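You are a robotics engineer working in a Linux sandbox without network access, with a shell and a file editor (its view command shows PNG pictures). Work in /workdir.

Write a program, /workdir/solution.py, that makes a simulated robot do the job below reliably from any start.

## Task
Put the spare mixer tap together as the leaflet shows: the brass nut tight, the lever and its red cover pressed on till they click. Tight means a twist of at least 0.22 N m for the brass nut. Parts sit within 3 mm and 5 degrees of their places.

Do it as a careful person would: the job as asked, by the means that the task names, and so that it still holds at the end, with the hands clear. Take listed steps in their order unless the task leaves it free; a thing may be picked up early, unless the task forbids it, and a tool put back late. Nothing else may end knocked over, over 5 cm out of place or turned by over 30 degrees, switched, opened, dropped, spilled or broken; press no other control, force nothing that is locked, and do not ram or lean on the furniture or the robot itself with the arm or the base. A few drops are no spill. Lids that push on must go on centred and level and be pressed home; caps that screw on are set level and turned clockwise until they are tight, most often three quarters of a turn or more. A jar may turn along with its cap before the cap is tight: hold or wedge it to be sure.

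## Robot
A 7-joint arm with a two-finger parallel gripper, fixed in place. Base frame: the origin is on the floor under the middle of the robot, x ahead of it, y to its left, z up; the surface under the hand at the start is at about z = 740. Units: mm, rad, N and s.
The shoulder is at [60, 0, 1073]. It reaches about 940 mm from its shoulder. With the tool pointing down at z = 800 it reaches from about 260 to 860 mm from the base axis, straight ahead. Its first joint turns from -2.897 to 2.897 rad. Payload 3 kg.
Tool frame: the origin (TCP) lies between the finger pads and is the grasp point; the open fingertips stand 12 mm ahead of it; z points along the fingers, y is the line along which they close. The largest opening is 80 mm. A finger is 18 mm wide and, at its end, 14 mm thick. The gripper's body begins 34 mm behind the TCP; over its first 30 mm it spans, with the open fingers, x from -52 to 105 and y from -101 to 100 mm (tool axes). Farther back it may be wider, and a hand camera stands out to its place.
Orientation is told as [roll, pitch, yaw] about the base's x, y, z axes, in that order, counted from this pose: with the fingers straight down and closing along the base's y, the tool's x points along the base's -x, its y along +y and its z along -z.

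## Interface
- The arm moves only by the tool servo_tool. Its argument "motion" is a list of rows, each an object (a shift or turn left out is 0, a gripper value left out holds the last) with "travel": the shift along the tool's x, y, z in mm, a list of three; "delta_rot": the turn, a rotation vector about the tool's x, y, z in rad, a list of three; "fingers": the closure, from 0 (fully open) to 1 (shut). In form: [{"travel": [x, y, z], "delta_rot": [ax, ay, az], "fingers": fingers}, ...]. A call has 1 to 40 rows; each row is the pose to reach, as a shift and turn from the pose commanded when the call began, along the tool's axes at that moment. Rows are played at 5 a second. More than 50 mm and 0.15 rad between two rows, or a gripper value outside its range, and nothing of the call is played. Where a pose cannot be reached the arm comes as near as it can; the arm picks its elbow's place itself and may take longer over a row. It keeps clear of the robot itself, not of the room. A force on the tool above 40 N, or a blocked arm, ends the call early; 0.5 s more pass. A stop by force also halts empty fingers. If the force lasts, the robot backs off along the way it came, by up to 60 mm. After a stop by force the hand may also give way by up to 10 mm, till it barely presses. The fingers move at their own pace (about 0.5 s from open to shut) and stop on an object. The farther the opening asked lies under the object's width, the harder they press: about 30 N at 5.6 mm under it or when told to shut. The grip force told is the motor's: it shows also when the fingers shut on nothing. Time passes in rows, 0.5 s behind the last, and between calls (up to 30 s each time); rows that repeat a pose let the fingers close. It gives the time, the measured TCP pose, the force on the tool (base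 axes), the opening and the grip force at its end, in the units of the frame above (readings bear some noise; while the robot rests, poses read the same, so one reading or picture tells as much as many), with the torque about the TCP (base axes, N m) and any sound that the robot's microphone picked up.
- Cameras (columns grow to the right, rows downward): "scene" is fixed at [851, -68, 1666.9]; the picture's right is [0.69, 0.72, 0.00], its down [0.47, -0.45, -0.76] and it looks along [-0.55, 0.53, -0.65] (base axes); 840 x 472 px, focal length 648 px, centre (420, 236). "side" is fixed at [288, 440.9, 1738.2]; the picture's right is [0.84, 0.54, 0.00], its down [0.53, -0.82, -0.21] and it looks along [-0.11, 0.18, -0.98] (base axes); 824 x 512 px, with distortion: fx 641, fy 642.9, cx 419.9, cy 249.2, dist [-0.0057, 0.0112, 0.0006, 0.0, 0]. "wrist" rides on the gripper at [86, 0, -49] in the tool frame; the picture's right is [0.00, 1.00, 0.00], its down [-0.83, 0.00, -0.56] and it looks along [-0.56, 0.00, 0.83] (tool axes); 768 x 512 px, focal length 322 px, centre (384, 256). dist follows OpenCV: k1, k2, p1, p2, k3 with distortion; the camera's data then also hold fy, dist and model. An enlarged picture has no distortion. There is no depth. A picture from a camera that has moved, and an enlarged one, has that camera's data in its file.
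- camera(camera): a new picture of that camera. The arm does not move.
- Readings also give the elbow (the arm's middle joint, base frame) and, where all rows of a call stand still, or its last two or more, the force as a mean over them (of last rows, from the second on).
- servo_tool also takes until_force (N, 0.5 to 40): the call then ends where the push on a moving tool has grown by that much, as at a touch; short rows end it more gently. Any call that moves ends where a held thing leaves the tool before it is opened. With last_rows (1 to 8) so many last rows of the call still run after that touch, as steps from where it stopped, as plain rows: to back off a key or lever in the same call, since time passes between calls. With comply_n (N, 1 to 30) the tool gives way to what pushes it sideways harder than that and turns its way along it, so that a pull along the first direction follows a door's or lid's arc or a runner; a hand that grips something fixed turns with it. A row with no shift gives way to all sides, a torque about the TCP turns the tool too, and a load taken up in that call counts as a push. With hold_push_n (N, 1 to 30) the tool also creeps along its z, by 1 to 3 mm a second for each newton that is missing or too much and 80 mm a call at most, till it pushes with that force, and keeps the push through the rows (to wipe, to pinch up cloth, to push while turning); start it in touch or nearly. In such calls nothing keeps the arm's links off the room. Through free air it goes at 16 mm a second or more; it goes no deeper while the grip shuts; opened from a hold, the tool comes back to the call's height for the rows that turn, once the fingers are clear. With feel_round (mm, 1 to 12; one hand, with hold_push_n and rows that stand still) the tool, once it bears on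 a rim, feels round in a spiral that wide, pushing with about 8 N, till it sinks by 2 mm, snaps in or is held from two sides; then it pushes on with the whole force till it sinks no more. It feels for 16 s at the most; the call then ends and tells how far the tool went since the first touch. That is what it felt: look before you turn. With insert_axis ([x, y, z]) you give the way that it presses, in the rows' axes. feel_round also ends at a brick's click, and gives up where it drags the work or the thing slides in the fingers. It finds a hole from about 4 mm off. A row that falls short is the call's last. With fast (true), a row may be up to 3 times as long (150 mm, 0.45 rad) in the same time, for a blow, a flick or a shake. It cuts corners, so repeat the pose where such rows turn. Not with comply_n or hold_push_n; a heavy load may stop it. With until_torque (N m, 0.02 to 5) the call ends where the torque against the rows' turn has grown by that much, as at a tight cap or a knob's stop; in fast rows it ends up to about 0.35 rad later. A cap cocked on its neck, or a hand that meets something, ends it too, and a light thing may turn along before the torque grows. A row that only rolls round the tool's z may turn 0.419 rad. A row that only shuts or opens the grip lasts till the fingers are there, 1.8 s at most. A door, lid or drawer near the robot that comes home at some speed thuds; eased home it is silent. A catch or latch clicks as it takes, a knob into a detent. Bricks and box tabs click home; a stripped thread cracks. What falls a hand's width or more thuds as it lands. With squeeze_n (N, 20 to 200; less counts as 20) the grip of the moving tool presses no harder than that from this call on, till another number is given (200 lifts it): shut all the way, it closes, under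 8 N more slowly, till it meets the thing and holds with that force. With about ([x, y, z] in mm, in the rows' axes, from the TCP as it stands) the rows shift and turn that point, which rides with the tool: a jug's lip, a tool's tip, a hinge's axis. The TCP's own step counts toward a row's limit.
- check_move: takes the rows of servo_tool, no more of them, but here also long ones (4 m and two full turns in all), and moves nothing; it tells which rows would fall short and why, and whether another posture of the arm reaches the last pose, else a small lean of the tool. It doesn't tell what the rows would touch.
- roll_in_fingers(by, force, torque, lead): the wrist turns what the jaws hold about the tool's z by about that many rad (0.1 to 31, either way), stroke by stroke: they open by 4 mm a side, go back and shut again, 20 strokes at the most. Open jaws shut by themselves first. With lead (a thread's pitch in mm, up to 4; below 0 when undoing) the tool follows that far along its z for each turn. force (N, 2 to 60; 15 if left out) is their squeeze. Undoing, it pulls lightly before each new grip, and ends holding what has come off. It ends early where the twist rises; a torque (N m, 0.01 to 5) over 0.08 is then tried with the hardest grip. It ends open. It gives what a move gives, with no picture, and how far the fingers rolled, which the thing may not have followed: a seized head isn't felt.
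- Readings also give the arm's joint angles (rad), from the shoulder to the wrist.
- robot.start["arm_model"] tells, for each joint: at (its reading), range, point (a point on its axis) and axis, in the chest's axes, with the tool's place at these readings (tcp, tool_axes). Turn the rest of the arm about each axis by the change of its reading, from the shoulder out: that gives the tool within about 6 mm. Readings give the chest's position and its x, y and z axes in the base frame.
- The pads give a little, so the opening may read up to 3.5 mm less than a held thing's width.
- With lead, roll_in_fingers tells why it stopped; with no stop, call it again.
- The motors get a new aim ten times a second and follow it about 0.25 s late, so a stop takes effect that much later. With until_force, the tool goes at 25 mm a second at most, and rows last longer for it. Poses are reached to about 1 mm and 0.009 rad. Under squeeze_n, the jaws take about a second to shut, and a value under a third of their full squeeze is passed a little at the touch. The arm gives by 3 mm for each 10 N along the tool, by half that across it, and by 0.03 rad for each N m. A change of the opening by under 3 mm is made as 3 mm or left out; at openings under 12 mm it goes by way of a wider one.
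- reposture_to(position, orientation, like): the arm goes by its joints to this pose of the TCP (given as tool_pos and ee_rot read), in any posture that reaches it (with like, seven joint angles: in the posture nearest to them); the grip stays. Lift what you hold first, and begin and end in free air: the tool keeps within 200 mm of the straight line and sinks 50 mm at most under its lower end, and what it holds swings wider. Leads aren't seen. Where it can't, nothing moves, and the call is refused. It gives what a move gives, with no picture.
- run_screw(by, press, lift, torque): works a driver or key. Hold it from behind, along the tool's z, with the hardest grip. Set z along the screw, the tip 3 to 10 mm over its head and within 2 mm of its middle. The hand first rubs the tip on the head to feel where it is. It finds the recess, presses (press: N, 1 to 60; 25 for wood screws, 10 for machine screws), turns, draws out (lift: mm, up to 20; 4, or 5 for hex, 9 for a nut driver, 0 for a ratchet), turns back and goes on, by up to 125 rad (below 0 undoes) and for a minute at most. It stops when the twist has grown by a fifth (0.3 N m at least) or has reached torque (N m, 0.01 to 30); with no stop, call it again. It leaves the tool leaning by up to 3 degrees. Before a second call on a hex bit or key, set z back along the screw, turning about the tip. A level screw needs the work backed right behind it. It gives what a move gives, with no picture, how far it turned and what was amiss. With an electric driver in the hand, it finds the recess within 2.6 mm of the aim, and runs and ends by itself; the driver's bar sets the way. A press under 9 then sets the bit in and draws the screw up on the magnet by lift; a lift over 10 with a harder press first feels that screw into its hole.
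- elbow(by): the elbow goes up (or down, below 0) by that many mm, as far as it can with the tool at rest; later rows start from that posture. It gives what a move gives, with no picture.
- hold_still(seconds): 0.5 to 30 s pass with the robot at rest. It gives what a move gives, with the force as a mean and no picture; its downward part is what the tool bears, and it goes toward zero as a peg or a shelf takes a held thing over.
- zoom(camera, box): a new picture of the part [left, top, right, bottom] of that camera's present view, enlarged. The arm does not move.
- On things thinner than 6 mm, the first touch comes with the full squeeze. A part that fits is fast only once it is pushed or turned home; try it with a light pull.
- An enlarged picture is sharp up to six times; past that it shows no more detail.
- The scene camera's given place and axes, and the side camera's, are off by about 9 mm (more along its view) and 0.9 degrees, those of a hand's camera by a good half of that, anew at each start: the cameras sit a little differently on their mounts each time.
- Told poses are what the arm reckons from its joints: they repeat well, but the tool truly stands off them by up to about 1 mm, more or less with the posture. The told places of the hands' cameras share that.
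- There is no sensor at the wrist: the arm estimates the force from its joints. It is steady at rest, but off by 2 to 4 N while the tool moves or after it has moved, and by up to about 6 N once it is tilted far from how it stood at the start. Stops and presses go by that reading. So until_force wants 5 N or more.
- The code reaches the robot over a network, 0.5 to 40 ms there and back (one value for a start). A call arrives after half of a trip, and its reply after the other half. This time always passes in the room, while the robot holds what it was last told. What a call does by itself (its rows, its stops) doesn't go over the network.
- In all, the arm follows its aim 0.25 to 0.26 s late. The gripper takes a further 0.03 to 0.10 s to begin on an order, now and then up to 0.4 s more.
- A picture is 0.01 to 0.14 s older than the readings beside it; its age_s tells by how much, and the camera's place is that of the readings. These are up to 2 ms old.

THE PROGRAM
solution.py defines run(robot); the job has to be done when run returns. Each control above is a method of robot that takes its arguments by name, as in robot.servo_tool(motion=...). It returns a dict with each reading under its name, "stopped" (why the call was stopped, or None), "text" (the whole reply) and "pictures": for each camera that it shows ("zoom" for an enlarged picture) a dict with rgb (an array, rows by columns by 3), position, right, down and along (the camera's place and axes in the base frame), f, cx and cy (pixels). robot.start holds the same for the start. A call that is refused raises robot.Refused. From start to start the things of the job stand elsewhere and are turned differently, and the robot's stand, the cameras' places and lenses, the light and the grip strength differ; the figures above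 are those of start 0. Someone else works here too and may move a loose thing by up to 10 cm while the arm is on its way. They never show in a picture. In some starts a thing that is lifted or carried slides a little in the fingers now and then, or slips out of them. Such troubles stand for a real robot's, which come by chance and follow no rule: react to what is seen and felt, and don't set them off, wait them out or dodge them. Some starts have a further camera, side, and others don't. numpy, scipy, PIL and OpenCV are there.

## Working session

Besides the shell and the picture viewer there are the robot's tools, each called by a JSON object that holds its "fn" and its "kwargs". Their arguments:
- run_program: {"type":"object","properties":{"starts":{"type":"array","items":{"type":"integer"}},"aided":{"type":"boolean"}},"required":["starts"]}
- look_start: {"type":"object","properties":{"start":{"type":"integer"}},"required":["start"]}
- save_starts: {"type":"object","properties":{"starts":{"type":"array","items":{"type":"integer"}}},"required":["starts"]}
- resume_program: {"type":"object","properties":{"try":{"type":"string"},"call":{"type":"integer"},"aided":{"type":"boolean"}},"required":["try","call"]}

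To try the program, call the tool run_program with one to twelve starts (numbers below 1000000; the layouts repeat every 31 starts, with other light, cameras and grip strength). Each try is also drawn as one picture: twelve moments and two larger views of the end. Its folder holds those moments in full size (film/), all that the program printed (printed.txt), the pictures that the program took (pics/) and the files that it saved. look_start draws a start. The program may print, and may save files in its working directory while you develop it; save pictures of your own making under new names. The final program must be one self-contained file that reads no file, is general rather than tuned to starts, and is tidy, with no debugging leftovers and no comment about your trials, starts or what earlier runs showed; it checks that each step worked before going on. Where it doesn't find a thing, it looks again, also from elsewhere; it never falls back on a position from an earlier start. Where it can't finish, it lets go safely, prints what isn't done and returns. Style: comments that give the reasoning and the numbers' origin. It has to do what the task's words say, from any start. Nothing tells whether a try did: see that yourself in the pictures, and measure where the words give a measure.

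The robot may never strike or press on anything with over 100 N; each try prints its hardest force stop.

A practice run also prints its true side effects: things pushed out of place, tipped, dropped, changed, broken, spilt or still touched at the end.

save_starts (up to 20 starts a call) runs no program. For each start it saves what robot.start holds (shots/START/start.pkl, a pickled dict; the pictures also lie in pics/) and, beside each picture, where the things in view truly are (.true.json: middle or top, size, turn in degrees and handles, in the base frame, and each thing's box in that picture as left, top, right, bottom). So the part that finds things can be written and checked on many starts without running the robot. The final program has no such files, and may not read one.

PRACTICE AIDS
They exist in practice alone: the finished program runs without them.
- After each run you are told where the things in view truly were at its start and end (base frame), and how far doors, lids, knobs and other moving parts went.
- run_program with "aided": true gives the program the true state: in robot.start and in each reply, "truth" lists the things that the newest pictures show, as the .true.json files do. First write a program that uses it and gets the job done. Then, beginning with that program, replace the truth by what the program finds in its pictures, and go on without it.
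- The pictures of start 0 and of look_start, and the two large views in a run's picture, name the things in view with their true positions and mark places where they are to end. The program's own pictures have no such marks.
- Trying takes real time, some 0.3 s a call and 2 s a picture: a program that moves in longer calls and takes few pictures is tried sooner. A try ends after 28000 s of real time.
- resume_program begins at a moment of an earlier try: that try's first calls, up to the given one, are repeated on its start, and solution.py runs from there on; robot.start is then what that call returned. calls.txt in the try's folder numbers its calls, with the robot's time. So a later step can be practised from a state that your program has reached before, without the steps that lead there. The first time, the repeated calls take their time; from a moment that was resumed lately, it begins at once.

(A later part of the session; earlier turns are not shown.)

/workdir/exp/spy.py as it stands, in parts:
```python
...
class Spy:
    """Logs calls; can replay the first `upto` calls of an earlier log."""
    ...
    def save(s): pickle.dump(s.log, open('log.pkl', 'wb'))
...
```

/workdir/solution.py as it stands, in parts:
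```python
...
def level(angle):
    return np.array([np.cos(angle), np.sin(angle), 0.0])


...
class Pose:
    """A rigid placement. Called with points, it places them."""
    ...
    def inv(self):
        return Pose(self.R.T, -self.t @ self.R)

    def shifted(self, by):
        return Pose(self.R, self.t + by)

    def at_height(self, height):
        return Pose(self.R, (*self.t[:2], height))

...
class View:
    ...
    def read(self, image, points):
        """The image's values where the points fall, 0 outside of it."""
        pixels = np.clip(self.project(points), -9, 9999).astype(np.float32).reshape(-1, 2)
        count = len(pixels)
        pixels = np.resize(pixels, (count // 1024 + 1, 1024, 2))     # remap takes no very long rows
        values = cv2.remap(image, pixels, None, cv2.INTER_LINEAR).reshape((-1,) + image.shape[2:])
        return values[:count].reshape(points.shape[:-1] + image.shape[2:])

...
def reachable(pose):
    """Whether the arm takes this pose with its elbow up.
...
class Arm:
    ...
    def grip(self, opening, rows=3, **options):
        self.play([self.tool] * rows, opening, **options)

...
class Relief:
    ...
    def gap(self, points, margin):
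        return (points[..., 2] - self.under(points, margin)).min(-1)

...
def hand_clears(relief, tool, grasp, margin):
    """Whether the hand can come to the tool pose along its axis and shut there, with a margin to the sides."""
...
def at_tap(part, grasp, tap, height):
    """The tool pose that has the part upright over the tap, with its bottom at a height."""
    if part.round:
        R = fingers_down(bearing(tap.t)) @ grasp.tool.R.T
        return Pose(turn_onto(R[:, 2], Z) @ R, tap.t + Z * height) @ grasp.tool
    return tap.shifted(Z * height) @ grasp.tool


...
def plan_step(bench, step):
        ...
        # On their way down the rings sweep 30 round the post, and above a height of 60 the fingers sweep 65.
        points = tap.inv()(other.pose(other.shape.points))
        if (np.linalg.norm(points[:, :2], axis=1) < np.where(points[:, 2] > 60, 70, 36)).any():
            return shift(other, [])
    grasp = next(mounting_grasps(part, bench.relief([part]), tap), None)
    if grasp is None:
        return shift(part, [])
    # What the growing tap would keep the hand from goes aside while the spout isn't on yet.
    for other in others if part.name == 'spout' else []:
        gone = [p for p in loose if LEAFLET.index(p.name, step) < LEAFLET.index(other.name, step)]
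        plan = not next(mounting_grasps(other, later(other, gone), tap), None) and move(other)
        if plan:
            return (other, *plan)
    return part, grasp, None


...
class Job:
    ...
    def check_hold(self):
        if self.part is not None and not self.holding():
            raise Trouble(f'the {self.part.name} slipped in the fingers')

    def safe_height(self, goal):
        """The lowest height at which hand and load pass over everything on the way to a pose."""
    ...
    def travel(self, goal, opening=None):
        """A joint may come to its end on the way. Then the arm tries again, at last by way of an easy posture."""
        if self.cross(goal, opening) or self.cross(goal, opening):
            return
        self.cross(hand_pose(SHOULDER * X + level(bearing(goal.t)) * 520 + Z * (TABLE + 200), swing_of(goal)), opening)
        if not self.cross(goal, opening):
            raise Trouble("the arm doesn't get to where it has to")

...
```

```bash
cd /workdir && cat exp/spy.py exp/dev.py exp/stress.py; cat lg.sh; cat t88.py
```

```text
import pickle, time, glob, copy
np.set_printoptions(suppress=True, precision=2, linewidth=200)
def _pack(r):
    r = dict(r); r['pictures'] = {k: dict(p, rgb=cv2.imencode('.png', p['rgb'], [cv2.IMWRITE_PNG_COMPRESSION, 1])[1]) for k, p in r.get('pictures', {}).items()}; return r
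def _unpack(r):
    r = dict(r); r['pictures'] = {k: dict(p, rgb=cv2.imdecode(p['rgb'], 1)) for k, p in r['pictures'].items()}; return r
class ReplayOver(BaseException): pass
class Spy:
    """Logs calls; can replay the first `upto` calls of an earlier log."""
    def __init__(s, robot, replay=None, upto=0):
        s.r = robot; s.n = 0; s.quiet = False; s.upto = upto; s.Refused = robot.Refused if robot else KeyError
        s.old = pickle.load(open(glob.glob(f'/workdir/runs/{replay}*/log.pkl')[0], 'rb')) if replay else None
        s.start = _unpack(s.old[0][2]) if replay else robot.start
        s.log = [('start', {}, _pack(s.start))]; s.last = s.start
    def __getattr__(s, name):
        def call(**k):
            s.n += 1
            if s.n <= s.upto and s.n < len(s.old):
                if s.old[s.n][0] != name: print('REPLAY MISMATCH', s.n, name, s.old[s.n][0]); raise ReplayOver()
                s.log.append(s.old[s.n]); r = _unpack(s.old[s.n][2])
            else:
                if s.r is None: raise ReplayOver()
                try: r = getattr(s.r, name)(**k)
                except s.Refused as e:
                    s.n -= 1; print('REFUSED', name, e); raise
                s.log.append((name, k, _pack(r)))
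            s.last = r
            if s.quiet: return r
            if name in ('camera', 'zoom'): print(f'  [{s.n}] pic')
            elif name != 'check_move':
                known = ('clock','tool_pos','ee_rot','wrist_','gripper_','joint','elbow','chest')
                extra = ' | '.join(l for l in r['text'].split('\n') if not l.startswith(known + ('stops so far', 'mean force'))).replace("the force on the tool changed by as much as was asked; the commanded pose now lies on the row's line, as far along as the tool got", 'FORCE')
                o = ','.join(f'{a}={b}' for a, b in k.items() if a != 'motion')
                print(f"  [{s.n}] t{r['clock']} {len(k['motion']) if 'motion' in k else name} {o} {r['tool_pos']} {r['ee_rot']} F{r['wrist_force']} T{r['wrist_torque']} w{r['gripper_width']}/{r['gripper_force']} {extra}".replace(', ', ' '))
            else: print(f'  [{s.n}]', name, r['text'])
            return r
        return call
    def save(s): pickle.dump(s.log, open('log.pkl', 'wb'))
TN = {'screw cover': 'red cover', 'swivel spout': 'spout', 'spare tap lever': 'lever', 'tap cartridge': 'cartridge'}

_run = run
REPLAY = (None, 0)
def run(robot):
    spy = Spy(robot, *REPLAY); t0 = time.time()
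    try: _run(spy)
    except Exception:
        import traceback; print(traceback.format_exc())
    finally:
        spy.save(); print('real', time.time() - t0); print('=' * 2500)

_run = run
def run(robot):
    spy = Spy(robot); t0 = time.time()
    rng = np.random.default_rng(int(abs(hash(tuple(robot.start['joint angles']))) % 10**6))
    dropped = set(); play = Arm.play; init = Job.__init__; J = []
    def init2(s, r): init(s, r); J.append(s)
    def play2(arm, poses, opening=None, **o):
        job = J[0]
        if job.part is not None and len(poses) > 12 and not o and id(job.part) not in dropped and rng.random() < 0.4:
            dropped.add(id(job.part)); k = int(rng.integers(1, len(poses)))
            print('TROUBLE forced drop', job.part.name, k, len(poses), job.bench.tap.inv()(poses[k].t))
            steps = [arm.tool.inv() @ p for p in (poses + poses[-1:] * 3)[:k + 3]]
            if len(steps) <= 40 and all(np.linalg.norm(turn_of(s.R)) < 2.9 for s in steps):
                rows = [dict(travel=s.t.tolist(), delta_rot=turn_of(s.R).tolist(), **({'fingers': max(0., 1 - (arm.opening + 7) / 80)} if j >= k - 1 else {})) for j, s in enumerate(steps)]
                arm.note(arm.robot.servo_tool(motion=rows)); play(arm, [arm.tool] * 3, 0); return False
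        return play(arm, poses, opening, **o)
    Job.__init__ = init2; Arm.play = play2
    try: _run(spy)
    except Exception:
        import traceback; print(traceback.format_exc())
    finally:
        spy.save(); print('real', time.time() - t0); print('=' * 2500)
# usage: lg.sh RUN  -> compact log
for d in runs/$1*; do echo "#### $d"; grep -E '^===== |WAYS|PUSH|PINCH|AGAIN|HELD|SEAT|TROUBLE|TAP|TWIST|roll_in|Stopped|put together|Error|REFUSED|leant|blocked|left the tool|heard|feel_round|reposture|limit at' $d/printed.txt | python -c "
import sys,re
for l in sys.stdin:
    l=l.rstrip()
    if l.startswith(('AGAIN','SEAT','HELD')):
        t=l.split(']')[-1].split(); e=float(t[0]); v=[abs(float(x)) for x in re.findall(r'\[([^\]]*)\]',l)[1 if l[0]=='A' else 0].split()]
        if e<.45 and re.search(r' 2 \[',l) or e>(.44 if 'spout' in l else .66) and max(v)<(3 if l[0]=='A' else 1.3) and not re.search(r' 2 \[',l): continue
    if l.startswith('=====') and 'mount' in l: print('=',l.split()[1],end=' '); continue
    if l.startswith('  ['): l=l.split(']')[0]+'] '+re.split(r' w[0-9.]+/[0-9.]+ ',l)[-1].replace('the twist at the wrist rose to the torque asked for','TW').replace('stopped in row','s')
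    if l.startswith('TAP'): l='TAP q='+l.split(']')[1].split()[1][:4]
    if l.startswith('TWIST'): print('tw%.2f(z%.2f)'%(float(l.split()[1]),float(l.split()[2])),end=' '); continue
    print(l[:170])
"; done
__name__='x'; exec(open('t33.py').read())
# dropped parts near the tap: is there a plan?
def scenes(seed,count):
    rng=np.random.default_rng(seed)
    for n in range(count):
        s=int(rng.choice([0,1,2,3,4,6,7,8,9,10,11,12,13,14,15])); B=loadbench(s)
        step=int(rng.choice([0,1,2,3,4,4,5,5,5,6,6,7,7,8,8,8,9,9]))
        for k in range(step):
            p=B.parts[k]; p.fitted=True; p.pose=B.tap.shifted(Z*SEATS[k])
        p=B.parts[step]; p.pose=None
        if step>3:      # as the job does: what the tap would block went aside
            for q in B.parts[step+1:]:
                if not next(mounting_grasps(q,B.relief([q]),B.tap),None): q.pose=None
        R=np.eye(3)
        if p.name=='spout': R=[turn(Y*-.26),turn(Y*-.1)@turn(X*1.57),turn(Y*-.1)@turn(X*-1.57)][rng.integers(3)]
        elif p.name=='lever': R=[R,turn(Y*.37)@turn(X*np.pi),turn(Y*-.135)@turn(X*1.57)][rng.choice(3,p=[.4,.5,.1])]
        elif p.name in('cartridge','red cover'): R=[R,turn(X*1.57)][rng.choice(2,p=[.3,.7])]
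        elif p.shape.size[2]>6: R=[R,turn(X*np.pi),turn(X*1.57)][rng.choice(3,p=[.6,.3,.1 if p.name=='dome cover' else .1])]
        pts=np.vstack([pose(sh.points) for sh,pose in B.things()]); tree=cKDTree(pts); fl=Relief(np.vstack([pose(sh.points) for sh,pose in B.fixed]))
        for _ in range(3000):
            spot=B.tap(level(rng.uniform(0,6.28))*rng.uniform(60,175))*[1,1,0]; A=turn(Z*rng.uniform(0,6.28))@R
            pose=Pose(A,spot-A@p.shape.middle*[1,1,0]+Z*(TABLE-(p.shape.points@A[2]).min())); q=pose(p.shape.points)
            under=fl.under(q,0)
            if np.ptp(under)<2.5 and under.max()<TABLE+13: pose=pose.shifted(Z*(under.max()-TABLE))
            q=pose(p.shape.points)
            if fl.gap(q,0)>-.5 and tree.query(q[q[:,2]>q[:,2].min()+2.5])[0].min()>2.4 and cKDTree(B.leaflets).query(q)[0].min()>5: break
        else: continue
        p.pose=pose; yield n,s,B,step,p
if 1:
  for n,s,B,step,p in scenes(int(sys.argv[1]),int(sys.argv[2])):
    if len(sys.argv)>3 and str(n) not in sys.argv[3].split(','): continue
    at=B.tap.inv()(p.pose(p.shape.middle)); t0=time.time()
    cov=B.relief([p]).under(p.pose(p.shape.points),0).max()>p.pose(p.shape.points)[:,2].max()+3
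    out=f'{n} b{s} {step} {p.name} tilt{p.pose.tilt:.1f} at{at[:2].round()} r{np.hypot(*at[:2]):.0f} {"COV" if cov else ""}:'
    try:
        q,g,pose=plan_step(B,step)[:3]; out+=f' ok {q.name if q is not p else ""} w{g.width:.0f} lean{angle_between((q.pose@g.tool).axis,-Z):.2f} {"mount" if pose is None else ""}{"ROUGH" if g.rough else ""}'
    except Stuck as e:
        sw=plan_swing(B,step)
        out+=' FAIL' if sw is None else f' SWING {wrap(sw[0].yaw-B.tap.yaw):.1f} {sw[1][0].name if sw[1][0] is not p else ""} w{sw[1][1].width:.0f} {sw[1][1].rough}'
    print(out,'%.0fs'%(time.time()-t0),flush=True)
```

```bash
cd /workdir && cat > exp/near.py <<'EOF'

_run = run
def run(robot):
    spy = Spy(robot); t0 = time.time()
    rng = np.random.default_rng(int(abs(hash(tuple(robot.start['joint angles']))) % 10**6))
    dropped = set(); lower = Job.lower_on
    def lower2(job):
        arm, part, tap = job.arm, job.part, job.bench.tap
        if 4 <= job.step < 9 and job.step not in dropped and rng.random() < 0.5:
            dropped.add(job.step)
            for _ in range(200):
                spot = tap(level(rng.uniform(0, 6.28)) * rng.uniform(68, 100))
                goal = at_tap(part, job.grasp, Pose(tap.R, spot), 0)
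                relief = job.bench.relief([part])
                if relief.gap((goal @ job.held)(part.shape.points) + Z * 12, 4) < 0: continue
                goal = goal.at_height(job.safe_height(goal))
                for _ in range(40):
                    if hand_clears(relief, goal.shifted(Z * -5), job.grasp, 8) and relief.gap((goal @ job.held)(part.shape.points) - Z * 5, 4) > 4: goal = goal.shifted(Z * -5)
                if reachable(goal): break
            job.travel(goal)
            print('TROUBLE forced drop', part.name, tap.inv()((arm.tool @ job.held).t))
            arm.grip(arm.opening + 8); arm.grip(0); job.check_hold()
        return lower(job)
    Job.lower_on = lower2
    try: _run(spy)
    except Exception:
        import traceback; print(traceback.format_exc())
    finally:
        spy.save(); print('real', time.time() - t0); print('=' * 2500)
EOF
cat src/[a-h]_*.py exp/spy.py exp/near.py | sed "s/for other in others if part.name == 'spout' else \[\]:/for other in []:/" > solution.py; grep -n "for other in \[\]" solution.py; python -c "import ast;ast.parse(open('solution.py').read())"
```

```text
1546:    for other in []:
```

{"fn": "run_program", "kwargs": {"starts": [28,58,59,4]}}

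```text
start 28: the program ran to its end; ended at 1006 s after 422 calls; force stops 0; side effects: none; picture: runs/041_start28/film.png
truly, at the start (base frame, mm): base seal middle [71.0, 524.0, 762.0], turned -33.0 degrees; plinth ring middle [471.0, 598.0, 747.0], turned -82.0 degrees; slip ring middle [120.0, 599.0, 762.0], turned -33.0 degrees; swivel spout middle [36.0, 634.0, 797.0], turned -123.0 degrees; slip ring middle [169.0, 674.0, 762.0], turned -33.0 degrees; tap cartridge middle [587.0, 608.0, 774.0], turned -139.0 degrees; dome cover middle [501.0, 716.0, 758.0], turned -50.0 degrees; brass nut middle [317.0, 744.0, 748.0], turned 43.0 degrees; spare tap lever middle [537.0, 497.0, 758.0], turned -162.0 degrees; screw cover middle [407.0, 649.0, 746.0], turned -39.0 degrees; rail knob middle [-95.0, 578.0, 752.0], turned 0.0 degrees; cutlery pot middle [-125.0, 673.0, 787.0], turned 0.0 degrees; tap parts board middle [82.0, 624.0, 766.0], turned -33.0 degrees; rail knob middle [-155.0, 578.0, 752.0], turned 0.0 degrees
truly, at the end (base frame, mm): base seal middle [280.0, 618.0, 755.0], turned -138.0 degrees; plinth ring middle [280.0, 617.0, 764.0], turned -63.0 degrees; slip ring middle [280.0, 618.0, 774.0], turned -105.0 degrees; swivel spout middle [206.0, 618.0, 819.0], turned 0.0 degrees; slip ring middle [280.0, 618.0, 835.0], turned -86.0 degrees; tap cartridge middle [280.0, 618.0, 859.0], turned -110.0 degrees; dome cover middle [617.0, 544.0, 758.0], turned -76.0 degrees; brass nut middle [280.0, 618.0, 855.0], turned -7.0 degrees; spare tap lever middle [537.0, 496.0, 758.0], turned -164.0 degrees; screw cover middle [456.0, 649.0, 746.0], turned -28.0 degrees; cutlery pot middle [-125.0, 673.0, 787.0], turned 0.0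 degrees; rail knob middle [-155.0, 578.0, 752.0], turned 0.0 degrees; rail knob middle [-95.0, 578.0, 752.0], turned 0.0 degrees; cloth rail middle [-285.0, 758.0, 747.0], turned 0.0 degrees; rack base middle [-360.0, 623.0, 755.0], turned 0.0 degrees; tap parts board middle [83.0, 625.0, 766.0], turned -33.0 degrees
================================================================================================================================================================================================================================================================================================================================================================================================================================================================================================================================================================================================================================================================================================================================================================================================================================================================================================================================================================================================================================================================================================================================================================================================================================================================================================================================================================================================================================================================================================================================================================================================================================================================================================================================================================================================================================================================================================================================================================================================================================================================================================================================================================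===================================================================================================================================================================================================================================================================================================================================================================================================================================

start 58: the program ran to its end; ended at 679 s after 335 calls; force stops 0; side effects: none; picture: runs/041_start58/film.png
truly, at the start (base frame, mm): base seal middle [393.0, 432.0, 762.0], turned -44.0 degrees; plinth ring middle [504.0, 244.0, 747.0], turned -160.0 degrees; slip ring middle [456.0, 497.0, 762.0], turned -44.0 degrees; swivel spout middle [494.0, 265.0, 771.0], turned 132.0 degrees; slip ring middle [519.0, 561.0, 762.0], turned -44.0 degrees; tap cartridge middle [772.0, 301.0, 774.0], turned -24.0 degrees; dome cover middle [621.0, 520.0, 758.0], turned -78.0 degrees; brass nut middle [599.0, 104.0, 748.0], turned -103.0 degrees; spare tap lever middle [837.0, 344.0, 758.0], turned 144.0 degrees; screw cover middle [637.0, 236.0, 746.0], turned -81.0 degrees; tap parts board middle [424.0, 528.0, 766.0], turned -44.0 degrees; rail knob middle [271.0, 617.0, 752.0], turned -45.0 degrees
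truly, at the end (base frame, mm): base seal middle [564.0, 380.0, 754.0], turned -67.0 degrees; plinth ring middle [564.0, 381.0, 764.0], turned 71.0 degrees; slip ring middle [565.0, 380.0, 774.0], turned -67.0 degrees; swivel spout middle [512.0, 433.0, 819.0], turned -45.0 degrees; slip ring middle [564.0, 381.0, 835.0], turned 143.0 degrees; tap cartridge middle [564.0, 380.0, 859.0], turned -10.0 degrees; dome cover middle [564.0, 380.0, 856.0], turned -86.0 degrees; brass nut middle [564.0, 380.0, 855.0], turned 101.0 degrees; spare tap lever middle [537.0, 406.0, 895.0], turned -44.0 degrees; screw cover middle [564.0, 380.0, 908.0], turned -67.0 degrees; tap parts board middle [424.0, 528.0, 766.0], turned -44.0 degrees; tap leaflet middle [809.0, 580.0, 873.0], turned -45.0 degrees
============================================================================================================================================================================================================================================================================================================================================================================================================================================================================================================================================================================================================================================================================================================================================================================================================================================================================================================================================================================================================================================================================================================================================================================================================================================================================================================================================================================================================================================================================================================================================================================================================================================================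=======================================================================================================================================================================================================================================================================================================================================================================================================================================================================================================================================================================================================================================================================================================================================================================================================================================================================================================================================

start 59: the program ran to its end; ended at 1350 s after 608 calls; force stops 0; side effects: none; picture: runs/041_start59/film.png
truly, at the start (base frame, mm): base seal middle [71.0, 524.0, 762.0], turned -33.0 degrees; plinth ring middle [471.0, 598.0, 747.0], turned -82.0 degrees; slip ring middle [120.0, 599.0, 762.0], turned -33.0 degrees; swivel spout middle [35.0, 635.0, 797.0], turned -123.0 degrees; slip ring middle [169.0, 674.0, 762.0], turned -33.0 degrees; tap cartridge middle [586.0, 608.0, 774.0], turned -139.0 degrees; dome cover middle [500.0, 716.0, 758.0], turned -50.0 degrees; brass nut middle [317.0, 744.0, 748.0], turned 43.0 degrees; spare tap lever middle [537.0, 497.0, 758.0], turned -162.0 degrees; screw cover middle [407.0, 649.0, 746.0], turned -39.0 degrees; rail knob middle [-95.0, 578.0, 752.0], turned 0.0 degrees; rail knob middle [-155.0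, 578.0, 752.0], turned 0.0 degrees; cutlery pot middle [-125.0, 673.0, 787.0], turned 0.0 degrees; tap parts board middle [82.0, 624.0, 766.0], turned -33.0 degrees; rack base middle [-360.0, 623.0, 755.0], turned 0.0 degrees
truly, at the end (base frame, mm): base seal middle [279.0, 618.0, 754.0], turned -128.0 degrees; plinth ring middle [280.0, 618.0, 764.0], turned -60.0 degrees; slip ring middle [280.0, 618.0, 774.0], turned -105.0 degrees; swivel spout middle [206.0, 618.0, 819.0], turned 0.0 degrees; slip ring middle [279.0, 618.0, 835.0], turned -61.0 degrees; tap cartridge middle [280.0, 618.0, 859.0], turned -163.0 degrees; dome cover middle [280.0, 618.0, 856.0], turned -46.0 degrees; brass nut middle [280.0, 618.0, 855.0], turned -43.0 degrees; spare tap lever middle [243.0, 618.0, 895.0], turned 0.0 degrees; screw cover middle [280.0, 618.0, 908.0], turned -29.0 degrees; tap parts board middle [83.0, 625.0, 766.0], turned -33.0 degrees; tap leaflet middle [297.0, 923.0, 873.0], turned 1.0 degrees
============================================================================================================================================================================================================================================================================================================================================================================================================================================================================================================================================================================================================================================================================================================================================================================================================================================================================================================================================================================================================================================================================================================================================================================================================================================================================================================================================================================================================================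=======================================================================================================================================================================================================================================================================================================================================================================================================================================================================================================================================================================================================================================================================================================================================================================================================================================================================================================================================================================================================================================================================================================================================================================

start 4: the program ran to its end; ended at 663 s after 339 calls; force stops 0; side effects: none; picture: runs/041_start4/film.png
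truly, at the start (base frame, mm): base seal middle [544.0, 182.0, 762.0], turned -78.0 degrees; plinth ring middle [834.0, -87.0, 747.0], turned -158.0 degrees; slip ring middle [632.0, 201.0, 762.0], turned -78.0 degrees; swivel spout middle [467.0, 160.0, 771.0], turned 98.0 degrees; slip ring middle [720.0, 220.0, 762.0], turned -78.0 degrees; tap cartridge middle [782.0, -188.0, 774.0], turned 177.0 degrees; dome cover middle [556.0, -71.0, 758.0], turned 58.0 degrees; brass nut middle [783.0, 21.0, 748.0], turned 63.0 degrees; spare tap lever middle [686.0, -210.0, 758.0], turned 60.0 degrees; screw cover middle [483.0, -172.0, 746.0], turned -74.0 degrees
truly, at the end (base frame, mm): base seal middle [668.0, 20.0, 754.0], turned -87.0 degrees; plinth ring middle [668.0, 20.0, 764.0], turned -164.0 degrees; slip ring middle [668.0, 20.0, 774.0], turned -94.0 degrees; swivel spout middle [668.0, 94.0, 819.0], turned -90.0 degrees; slip ring middle [668.0, 20.0, 835.0], turned -105.0 degrees; tap cartridge middle [668.0, 20.0, 859.0], turned -172.0 degrees; dome cover middle [668.0, 20.0, 856.0], turned 67.0 degrees; brass nut middle [668.0, 20.0, 855.0], turned -102.0 degrees; spare tap lever middle [668.0, 57.0, 895.0], turned -90.0 degrees; screw cover middle [668.0, 20.0, 908.0], turned -49.0 degrees; tap parts board middle [622.0, 245.0, 766.0], turned -78.0 degrees; tap leaflet middle [987.0, 20.0, 873.0], turned -90.0 degrees
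================================================================================================================================================================================================================================================================================================================================================================================================================================================================================================================================================================================================================================================================================================================================================================================================================================================================================================================================================================================================================================================================================================================================================================================================================================================================================================================================================================================================================================================================================================================================================================================================================================================================================================================================================================================================================================================================================================================================================================================================================================================================================================================================================================================================================================================================================================================================================================================================================================================================================================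===================================================================================================
```

```bash
cd /workdir; sh lg.sh 041
```

```text
#### runs/041_start28
TAP q=0.77
= 0 = 1 = 2 SEAT slip ring 1 [-0.72 -0.01  0.45] [-0.05 -0.08  0.  ] 0.64 0.40507638454437256
= 3 ===== 4 slip ring [235.77 425.09 742.78] [ 0.   -0.74 12.24] 72.2
= 4 TROUBLE forced drop slip ring [ 75.25 -57.96  72.84]
TROUBLE the slip ring slipped in the fingers
WAYS slip ring [(1, 0.88, 0.0, [357.0, 558.0, 744.0]), (1, 0.88, 0.0, [357.0, 558.0, 744.0]), (1, 0.88, 0.0, [356.0, 558.0, 746.0]), (1, 0.88, 0.0, [356.0, 558.0, 746.0])
= 4 ===== 5 cartridge [350.21 431.47 740.  ] [ 0.39  0.   48.06] 39.1
= 5 TROUBLE forced drop cartridge [-59.08  43.56  43.35]
TROUBLE the cartridge slipped in the fingers
WAYS cartridge [(0, 0.29, 1.61, [237.0, 660.0, 765.0]), (0, 0.23, 1.57, [234.0, 672.0, 769.0]), (0, 0.22, 1.74, [240.0, 660.0, 758.0]), (0, 0.22, 2.52, [237.0, 666.0, 775
WAYS cartridge [(1, 0.81, 0.0, [221.0, 662.0, 788.0]), (0, 0.31, 1.53, [235.0, 655.0, 771.0]), (0, 0.3, 1.65, [233.0, 649.0, 764.0]), (0, 0.26, 1.74, [229.0, 650.0, 763.0
===== 5 cartridge [265.38 433.84 740.  ] [-0.37  0.64 48.24] 39.1
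= 5 HELD cartridge [ 0.42 -0.23  0.99] [ 0.37 -1.04  0.05] 0.36
HELD cartridge [ 1.03 -0.38 12.75] [ 0.47  0.84 -0.26] 0.81
= 6 TROUBLE forced drop brass nut [64.3  33.82 73.74]
TROUBLE the brass nut slipped in the fingers
WAYS brass nut [(1, 0.88, 0.01, [390.0, 651.0, 748.0]), (1, 0.88, 0.01, [390.0, 651.0, 748.0]), (1, 0.42, 3.14, [390.0, 650.0, 747.0]), (0, 0.28, 2.98, [391.0, 650.0, 750
= 6   [313] fingers rolled: 17.977 | strokes: 7
  [317] fingers rolled: 1.117 | strokes: 3 | stopped: TW
tw0.64(z0.10) ===== 7 dome cover [350.22 431.48 740.  ] [ 0.45  0.59 21.24] 73.4
AGAIN dome cover [500.64 715.54 740.56] [0.34 0.48 0.56] [ 0. -0. -0.] 0.63 0.9451321363449097
= 7 TROUBLE forced drop dome cover [ 58.07 -41.25 112.95]
  [378] heard: thud
TROUBLE the dome cover slipped in the fingers
SEAT dome cover 2 [-0.74 -0.2  -1.41] [-0.33 -0.28  0.  ] 0.45 0.050015516579151154
WAYS dome cover [(0, 0.54, 2.22, [-405.0, 801.0, 769.0]), (0, 0.36, 2.2, [-415.0, 808.0, 771.0]), (0, 0.2, 2.4, [-415.0, 811.0, 768.0]), (0, 0.15, 0.72, [-416.0, 809.0, 7
WAYS dome cover [(0, 0.37, 2.19, [-415.0, 801.0, 769.0]), (0, 0.37, 2.19, [-400.0, 802.0, 768.0]), (0, 0.21, 2.4, [-414.0, 810.0, 768.0]), (0, 0.15, 0.75, [-415.0, 810.0,
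Stopped: the dome cover wasn't found. Not done: dome cover, lever, red cover.
#### runs/041_start4
TAP q=0.77
= 0 HELD base seal [-0.53 -0.31  1.39] [-0.06 -1.93 -0.01] 0.87
= 1 = 2 = 3 SEAT spout 1 [-0.42  0.13  1.6 ] [-0.73 -0.12 -0.63] 0.58 0.7357165217399597
===== 4 slip ring [498.42  37.28 740.1 ] [-23.4   -3.08  13.  ] 25
= 4 TROUBLE forced drop slip ring [ 25.98 -74.99  71.49]
TROUBLE the slip ring slipped in the fingers
SEAT slip ring 2 [0.27 0.21 1.84] [-0.12  0.59  0.  ] 0.45 0.13438516855239868
SEAT slip ring 2 [-0.3   0.42  2.81] [ 0.42  3.12 -0.03] 0.45 0.13605239987373352
SEAT slip ring 2 [-1.14  1.58  1.54] [5.05 8.66 0.11] 0.45 0.15405750274658203
SEAT slip ring 2 [-0.95  0.31 -0.59] [-4.95  9.11 -0.24] 0.48 0.16498994827270508
WAYS slip ring [(1, 0.92, 0.22, [590.0, -4.0, 751.0]), (1, 0.92, 0.22, [590.0, -4.0, 751.0]), (1, 0.92, 0.22, [590.0, -4.0, 751.0]), (1, 0.92, 0.22, [590.0, -4.0, 751.0])
= 4 = 5 TROUBLE forced drop cartridge [63.58 34.28 36.79]
TROUBLE the cartridge slipped in the fingers
= 5 = 6   [228] fingers rolled: 17.977 | strokes: 7
  [235] fingers rolled: 1.117 | strokes: 3 | stopped: TW
tw0.71(z0.08) = 7 = 8   [312] heard: snap | s 15: FORCE
SEAT lever 2 [ 0.46 -0.18  0.24] [ 0.05  0.2  -0.19] 0.66 0.8843783140182495
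= 9   [336] heard: snap | s 12: FORCE
The tap is put together.
#### runs/041_start58
TAP q=0.80
= 0 ===== 1 spout [327.44 331.54 746.66] [-0.68 -0.28 41.24] 71
= 1 HELD plinth ring [ 0.32 -0.03  5.26] [-0.05  0.08  0.01] 0.71
= 2 = 3 HELD spout [1.42 0.01 0.11] [-0.04  1.6  -0.19] 0.77
= 4 = 5 = 6 TROUBLE forced drop brass nut [ 28.6   69.23 108.28]
TROUBLE the brass nut slipped in the fingers
WAYS brass nut [(1, 0.92, 0.01, [653.0, 430.0, 748.0]), (1, 0.92, 0.01, [653.0, 430.0, 748.0]), (1, 0.49, 3.14, [653.0, 430.0, 747.0]), (1, 0.49, 3.14, [653.0, 430.0, 747
= 6   [215] fingers rolled: 17.977 | strokes: 7
  [219] fingers rolled: 1.309 | strokes: 3 | stopped: TW
tw0.39(z0.10) = 7 ===== 8 lever [670.74 124.37 740.  ] [-53.83   2.86  30.98] 33.8
= 8   [308] heard: snap | s 14: FORCE
SEAT lever 2 [-0.03 -0.1   0.36] [0.45 0.25 0.89] 0.74 0.8612302541732788
= 9   [332] heard: snap | s 14: FORCE
The tap is put together.
#### runs/041_start59
TAP q=0.78
= 0 = 1 = 2 = 3 ===== 4 slip ring [235.17 425.34 742.78] [ 0.   -0.74 12.24] 72.2
= 4 ===== 5 cartridge [349.6  431.88 740.  ] [ 0.39  0.   48.06] 39.1
= 5 TROUBLE forced drop cartridge [ 79.66 -55.61  39.13]
TROUBLE the cartridge slipped in the fingers
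WAYS cartridge [(1, 0.81, 0.0, [357.0, 561.0, 775.0]), (1, 0.81, 0.0, [357.0, 561.0, 775.0]), (0, 0.3, 2.99, [358.0, 561.0, 774.0]), (0, 0.25, 2.99, [358.0, 562.0, 775.0]
= 5 = 6 TROUBLE forced drop brass nut [ 36.24  57.89 107.53]
TROUBLE the brass nut slipped in the fingers
WAYS brass nut [(1, 0.87, 0.01, [333.0, 745.0, 748.0]), (1, 0.87, 0.01, [333.0, 745.0, 748.0]), (1, 0.49, 3.14, [333.0, 745.0, 747.0]), (1, 0.48, 3.14, [333.0, 745.0, 747
= 6   [232] fingers rolled: 17.977 | strokes: 7
  [236] fingers rolled: 1.344 | strokes: 2 | stopped: TW
tw0.58(z0.03) ===== 7 dome cover [349.61 431.89 740.  ] [ 0.37  0.64 21.24] 73.4
AGAIN dome cover [500.56 715.9  739.72] [ 2.91 -1.02 -0.28] [ 0.  0. -0.] 0.61 0.9431522488594055
= 7 AGAIN dome cover [350.95 432.53 740.19] [1.45 0.9  0.19] [-0.  0. -0.] 0.64 0.989688515663147
TROUBLE forced drop dome cover [25.56 73.91 97.63]
TROUBLE the dome cover slipped in the fingers
WAYS dome cover [(1, 0.67, 0.01, [303.0, 762.0, 757.0]), (1, 0.67, 0.01, [303.0, 762.0, 757.0]), (0, 0.25, 1.49, [297.0, 767.0, 773.0]), (0, 0.23, 1.51, [310.0, 762.0, 77
===== 7 dome cover [264.76 434.14 740.  ] [-0.15  0.36 21.06] 73.4
= 7 AGAIN dome cover [265.09 435.29 740.2 ] [-0.    1.08  0.2 ] [-0.  0. -0.] 0.64 0.9694624543190002
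HELD dome cover [-0.02  0.04  2.98] [ 0.03 -0.05  0.02] 0.69
= 8 AGAIN lever [501.32 486.48 740.49] [ 0.6  -0.19  0.49] [ 0. -0. -0.] 0.66 0.8220730423927307
  [360] s 6: the held thing left the tool; the commanded pose is now the measured one
TROUBLE the lever slipped in the fingers
WAYS lever [(1, 0.77, 2.75, [507.0, 357.0, 758.0]), (1, 0.75, 2.78, [507.0, 358.0, 758.0]), (1, 0.7, 2.73, [506.0, 356.0, 762.0]), (0, 0.32, 0.07, [501.0, 357.0, 758.0])]
===== 8 lever [366.31 424.02 783.09] [0.05 0.38 0.94] 59
WAYS lever [(1, 0.49, 1.55, [385.0, 386.0, 756.0]), (1, 0.48, 1.55, [385.0, 386.0, 756.0]), (0, 0.28, 3.06, [390.0, 389.0, 756.0]), (0, 0.27, 1.59, [376.0, 378.0, 758.0])
===== 8 lever [357.85 454.45 751.16] [ 0.84 -3.14  5.76] 59
AGAIN lever [376.29 426.68 762.45] [1.48 0.43 0.36] [-0.02 -0.02  0.  ] 0.62 0.7728928327560425
WAYS lever [(1, 0.68, 0.0, [359.0, 410.0, 758.0]), (1, 0.67, 0.0, [359.0, 410.0, 758.0]), (0, 0.39, 2.78, [359.0, 415.0, 769.0]), (0, 0.21, 3.0, [360.0, 405.0, 755.0])]
= 8   [456] s 11: the held thing left the tool; the commanded pose is now the measured one
TROUBLE the lever slipped in the fingers
WAYS lever [(1, 0.77, 3.07, [472.0, 596.0, 757.0]), (1, 0.77, 3.07, [472.0, 596.0, 757.0]), (1, 0.76, 3.07, [472.0, 596.0, 757.0]), (0, 0.26, 0.14, [471.0, 600.0, 765.0])
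===== 8 lever [350.31 472.73 777.12] [-0.04  0.33 -0.43] 59
WAYS lever [(1, 0.44, 1.55, [348.0, 429.0, 756.0]), (1, 0.44, 1.55, [348.0, 429.0, 756.0]), (0, 0.28, 1.55, [360.0, 432.0, 761.0]), (0, 0.28, 1.56, [360.0, 433.0, 758.0])
===== 8 lever [349.1  471.66 751.09] [ 0.84 -3.14  5.76] 59
AGAIN lever [352.13 471.19 762.49] [ 1.98  0.54 -0.06] [-0.03 -0.01 -0.  ] 0.61 0.7853302955627441
WAYS lever [(1, 0.68, 0.01, [336.0, 429.0, 758.0]), (1, 0.68, 0.01, [336.0, 429.0, 758.0]), (0, 0.23, 3.04, [332.0, 425.0, 755.0]), (0, 0.23, 3.0, [332.0, 425.0, 756.0])]
= 8   [568] heard: snap | s 14: FORCE
SEAT lever 2 [0.17 0.07 0.34] [-0.01 -0.   -0.85] 0.67 0.8840489983558655
===== 9 red cover [467.73 493.31 740.07] [-0.15 -0.35 14.1 ] 33.8
= 9   [605] heard: snap | s 9: FORCE
The tap is put together.
```

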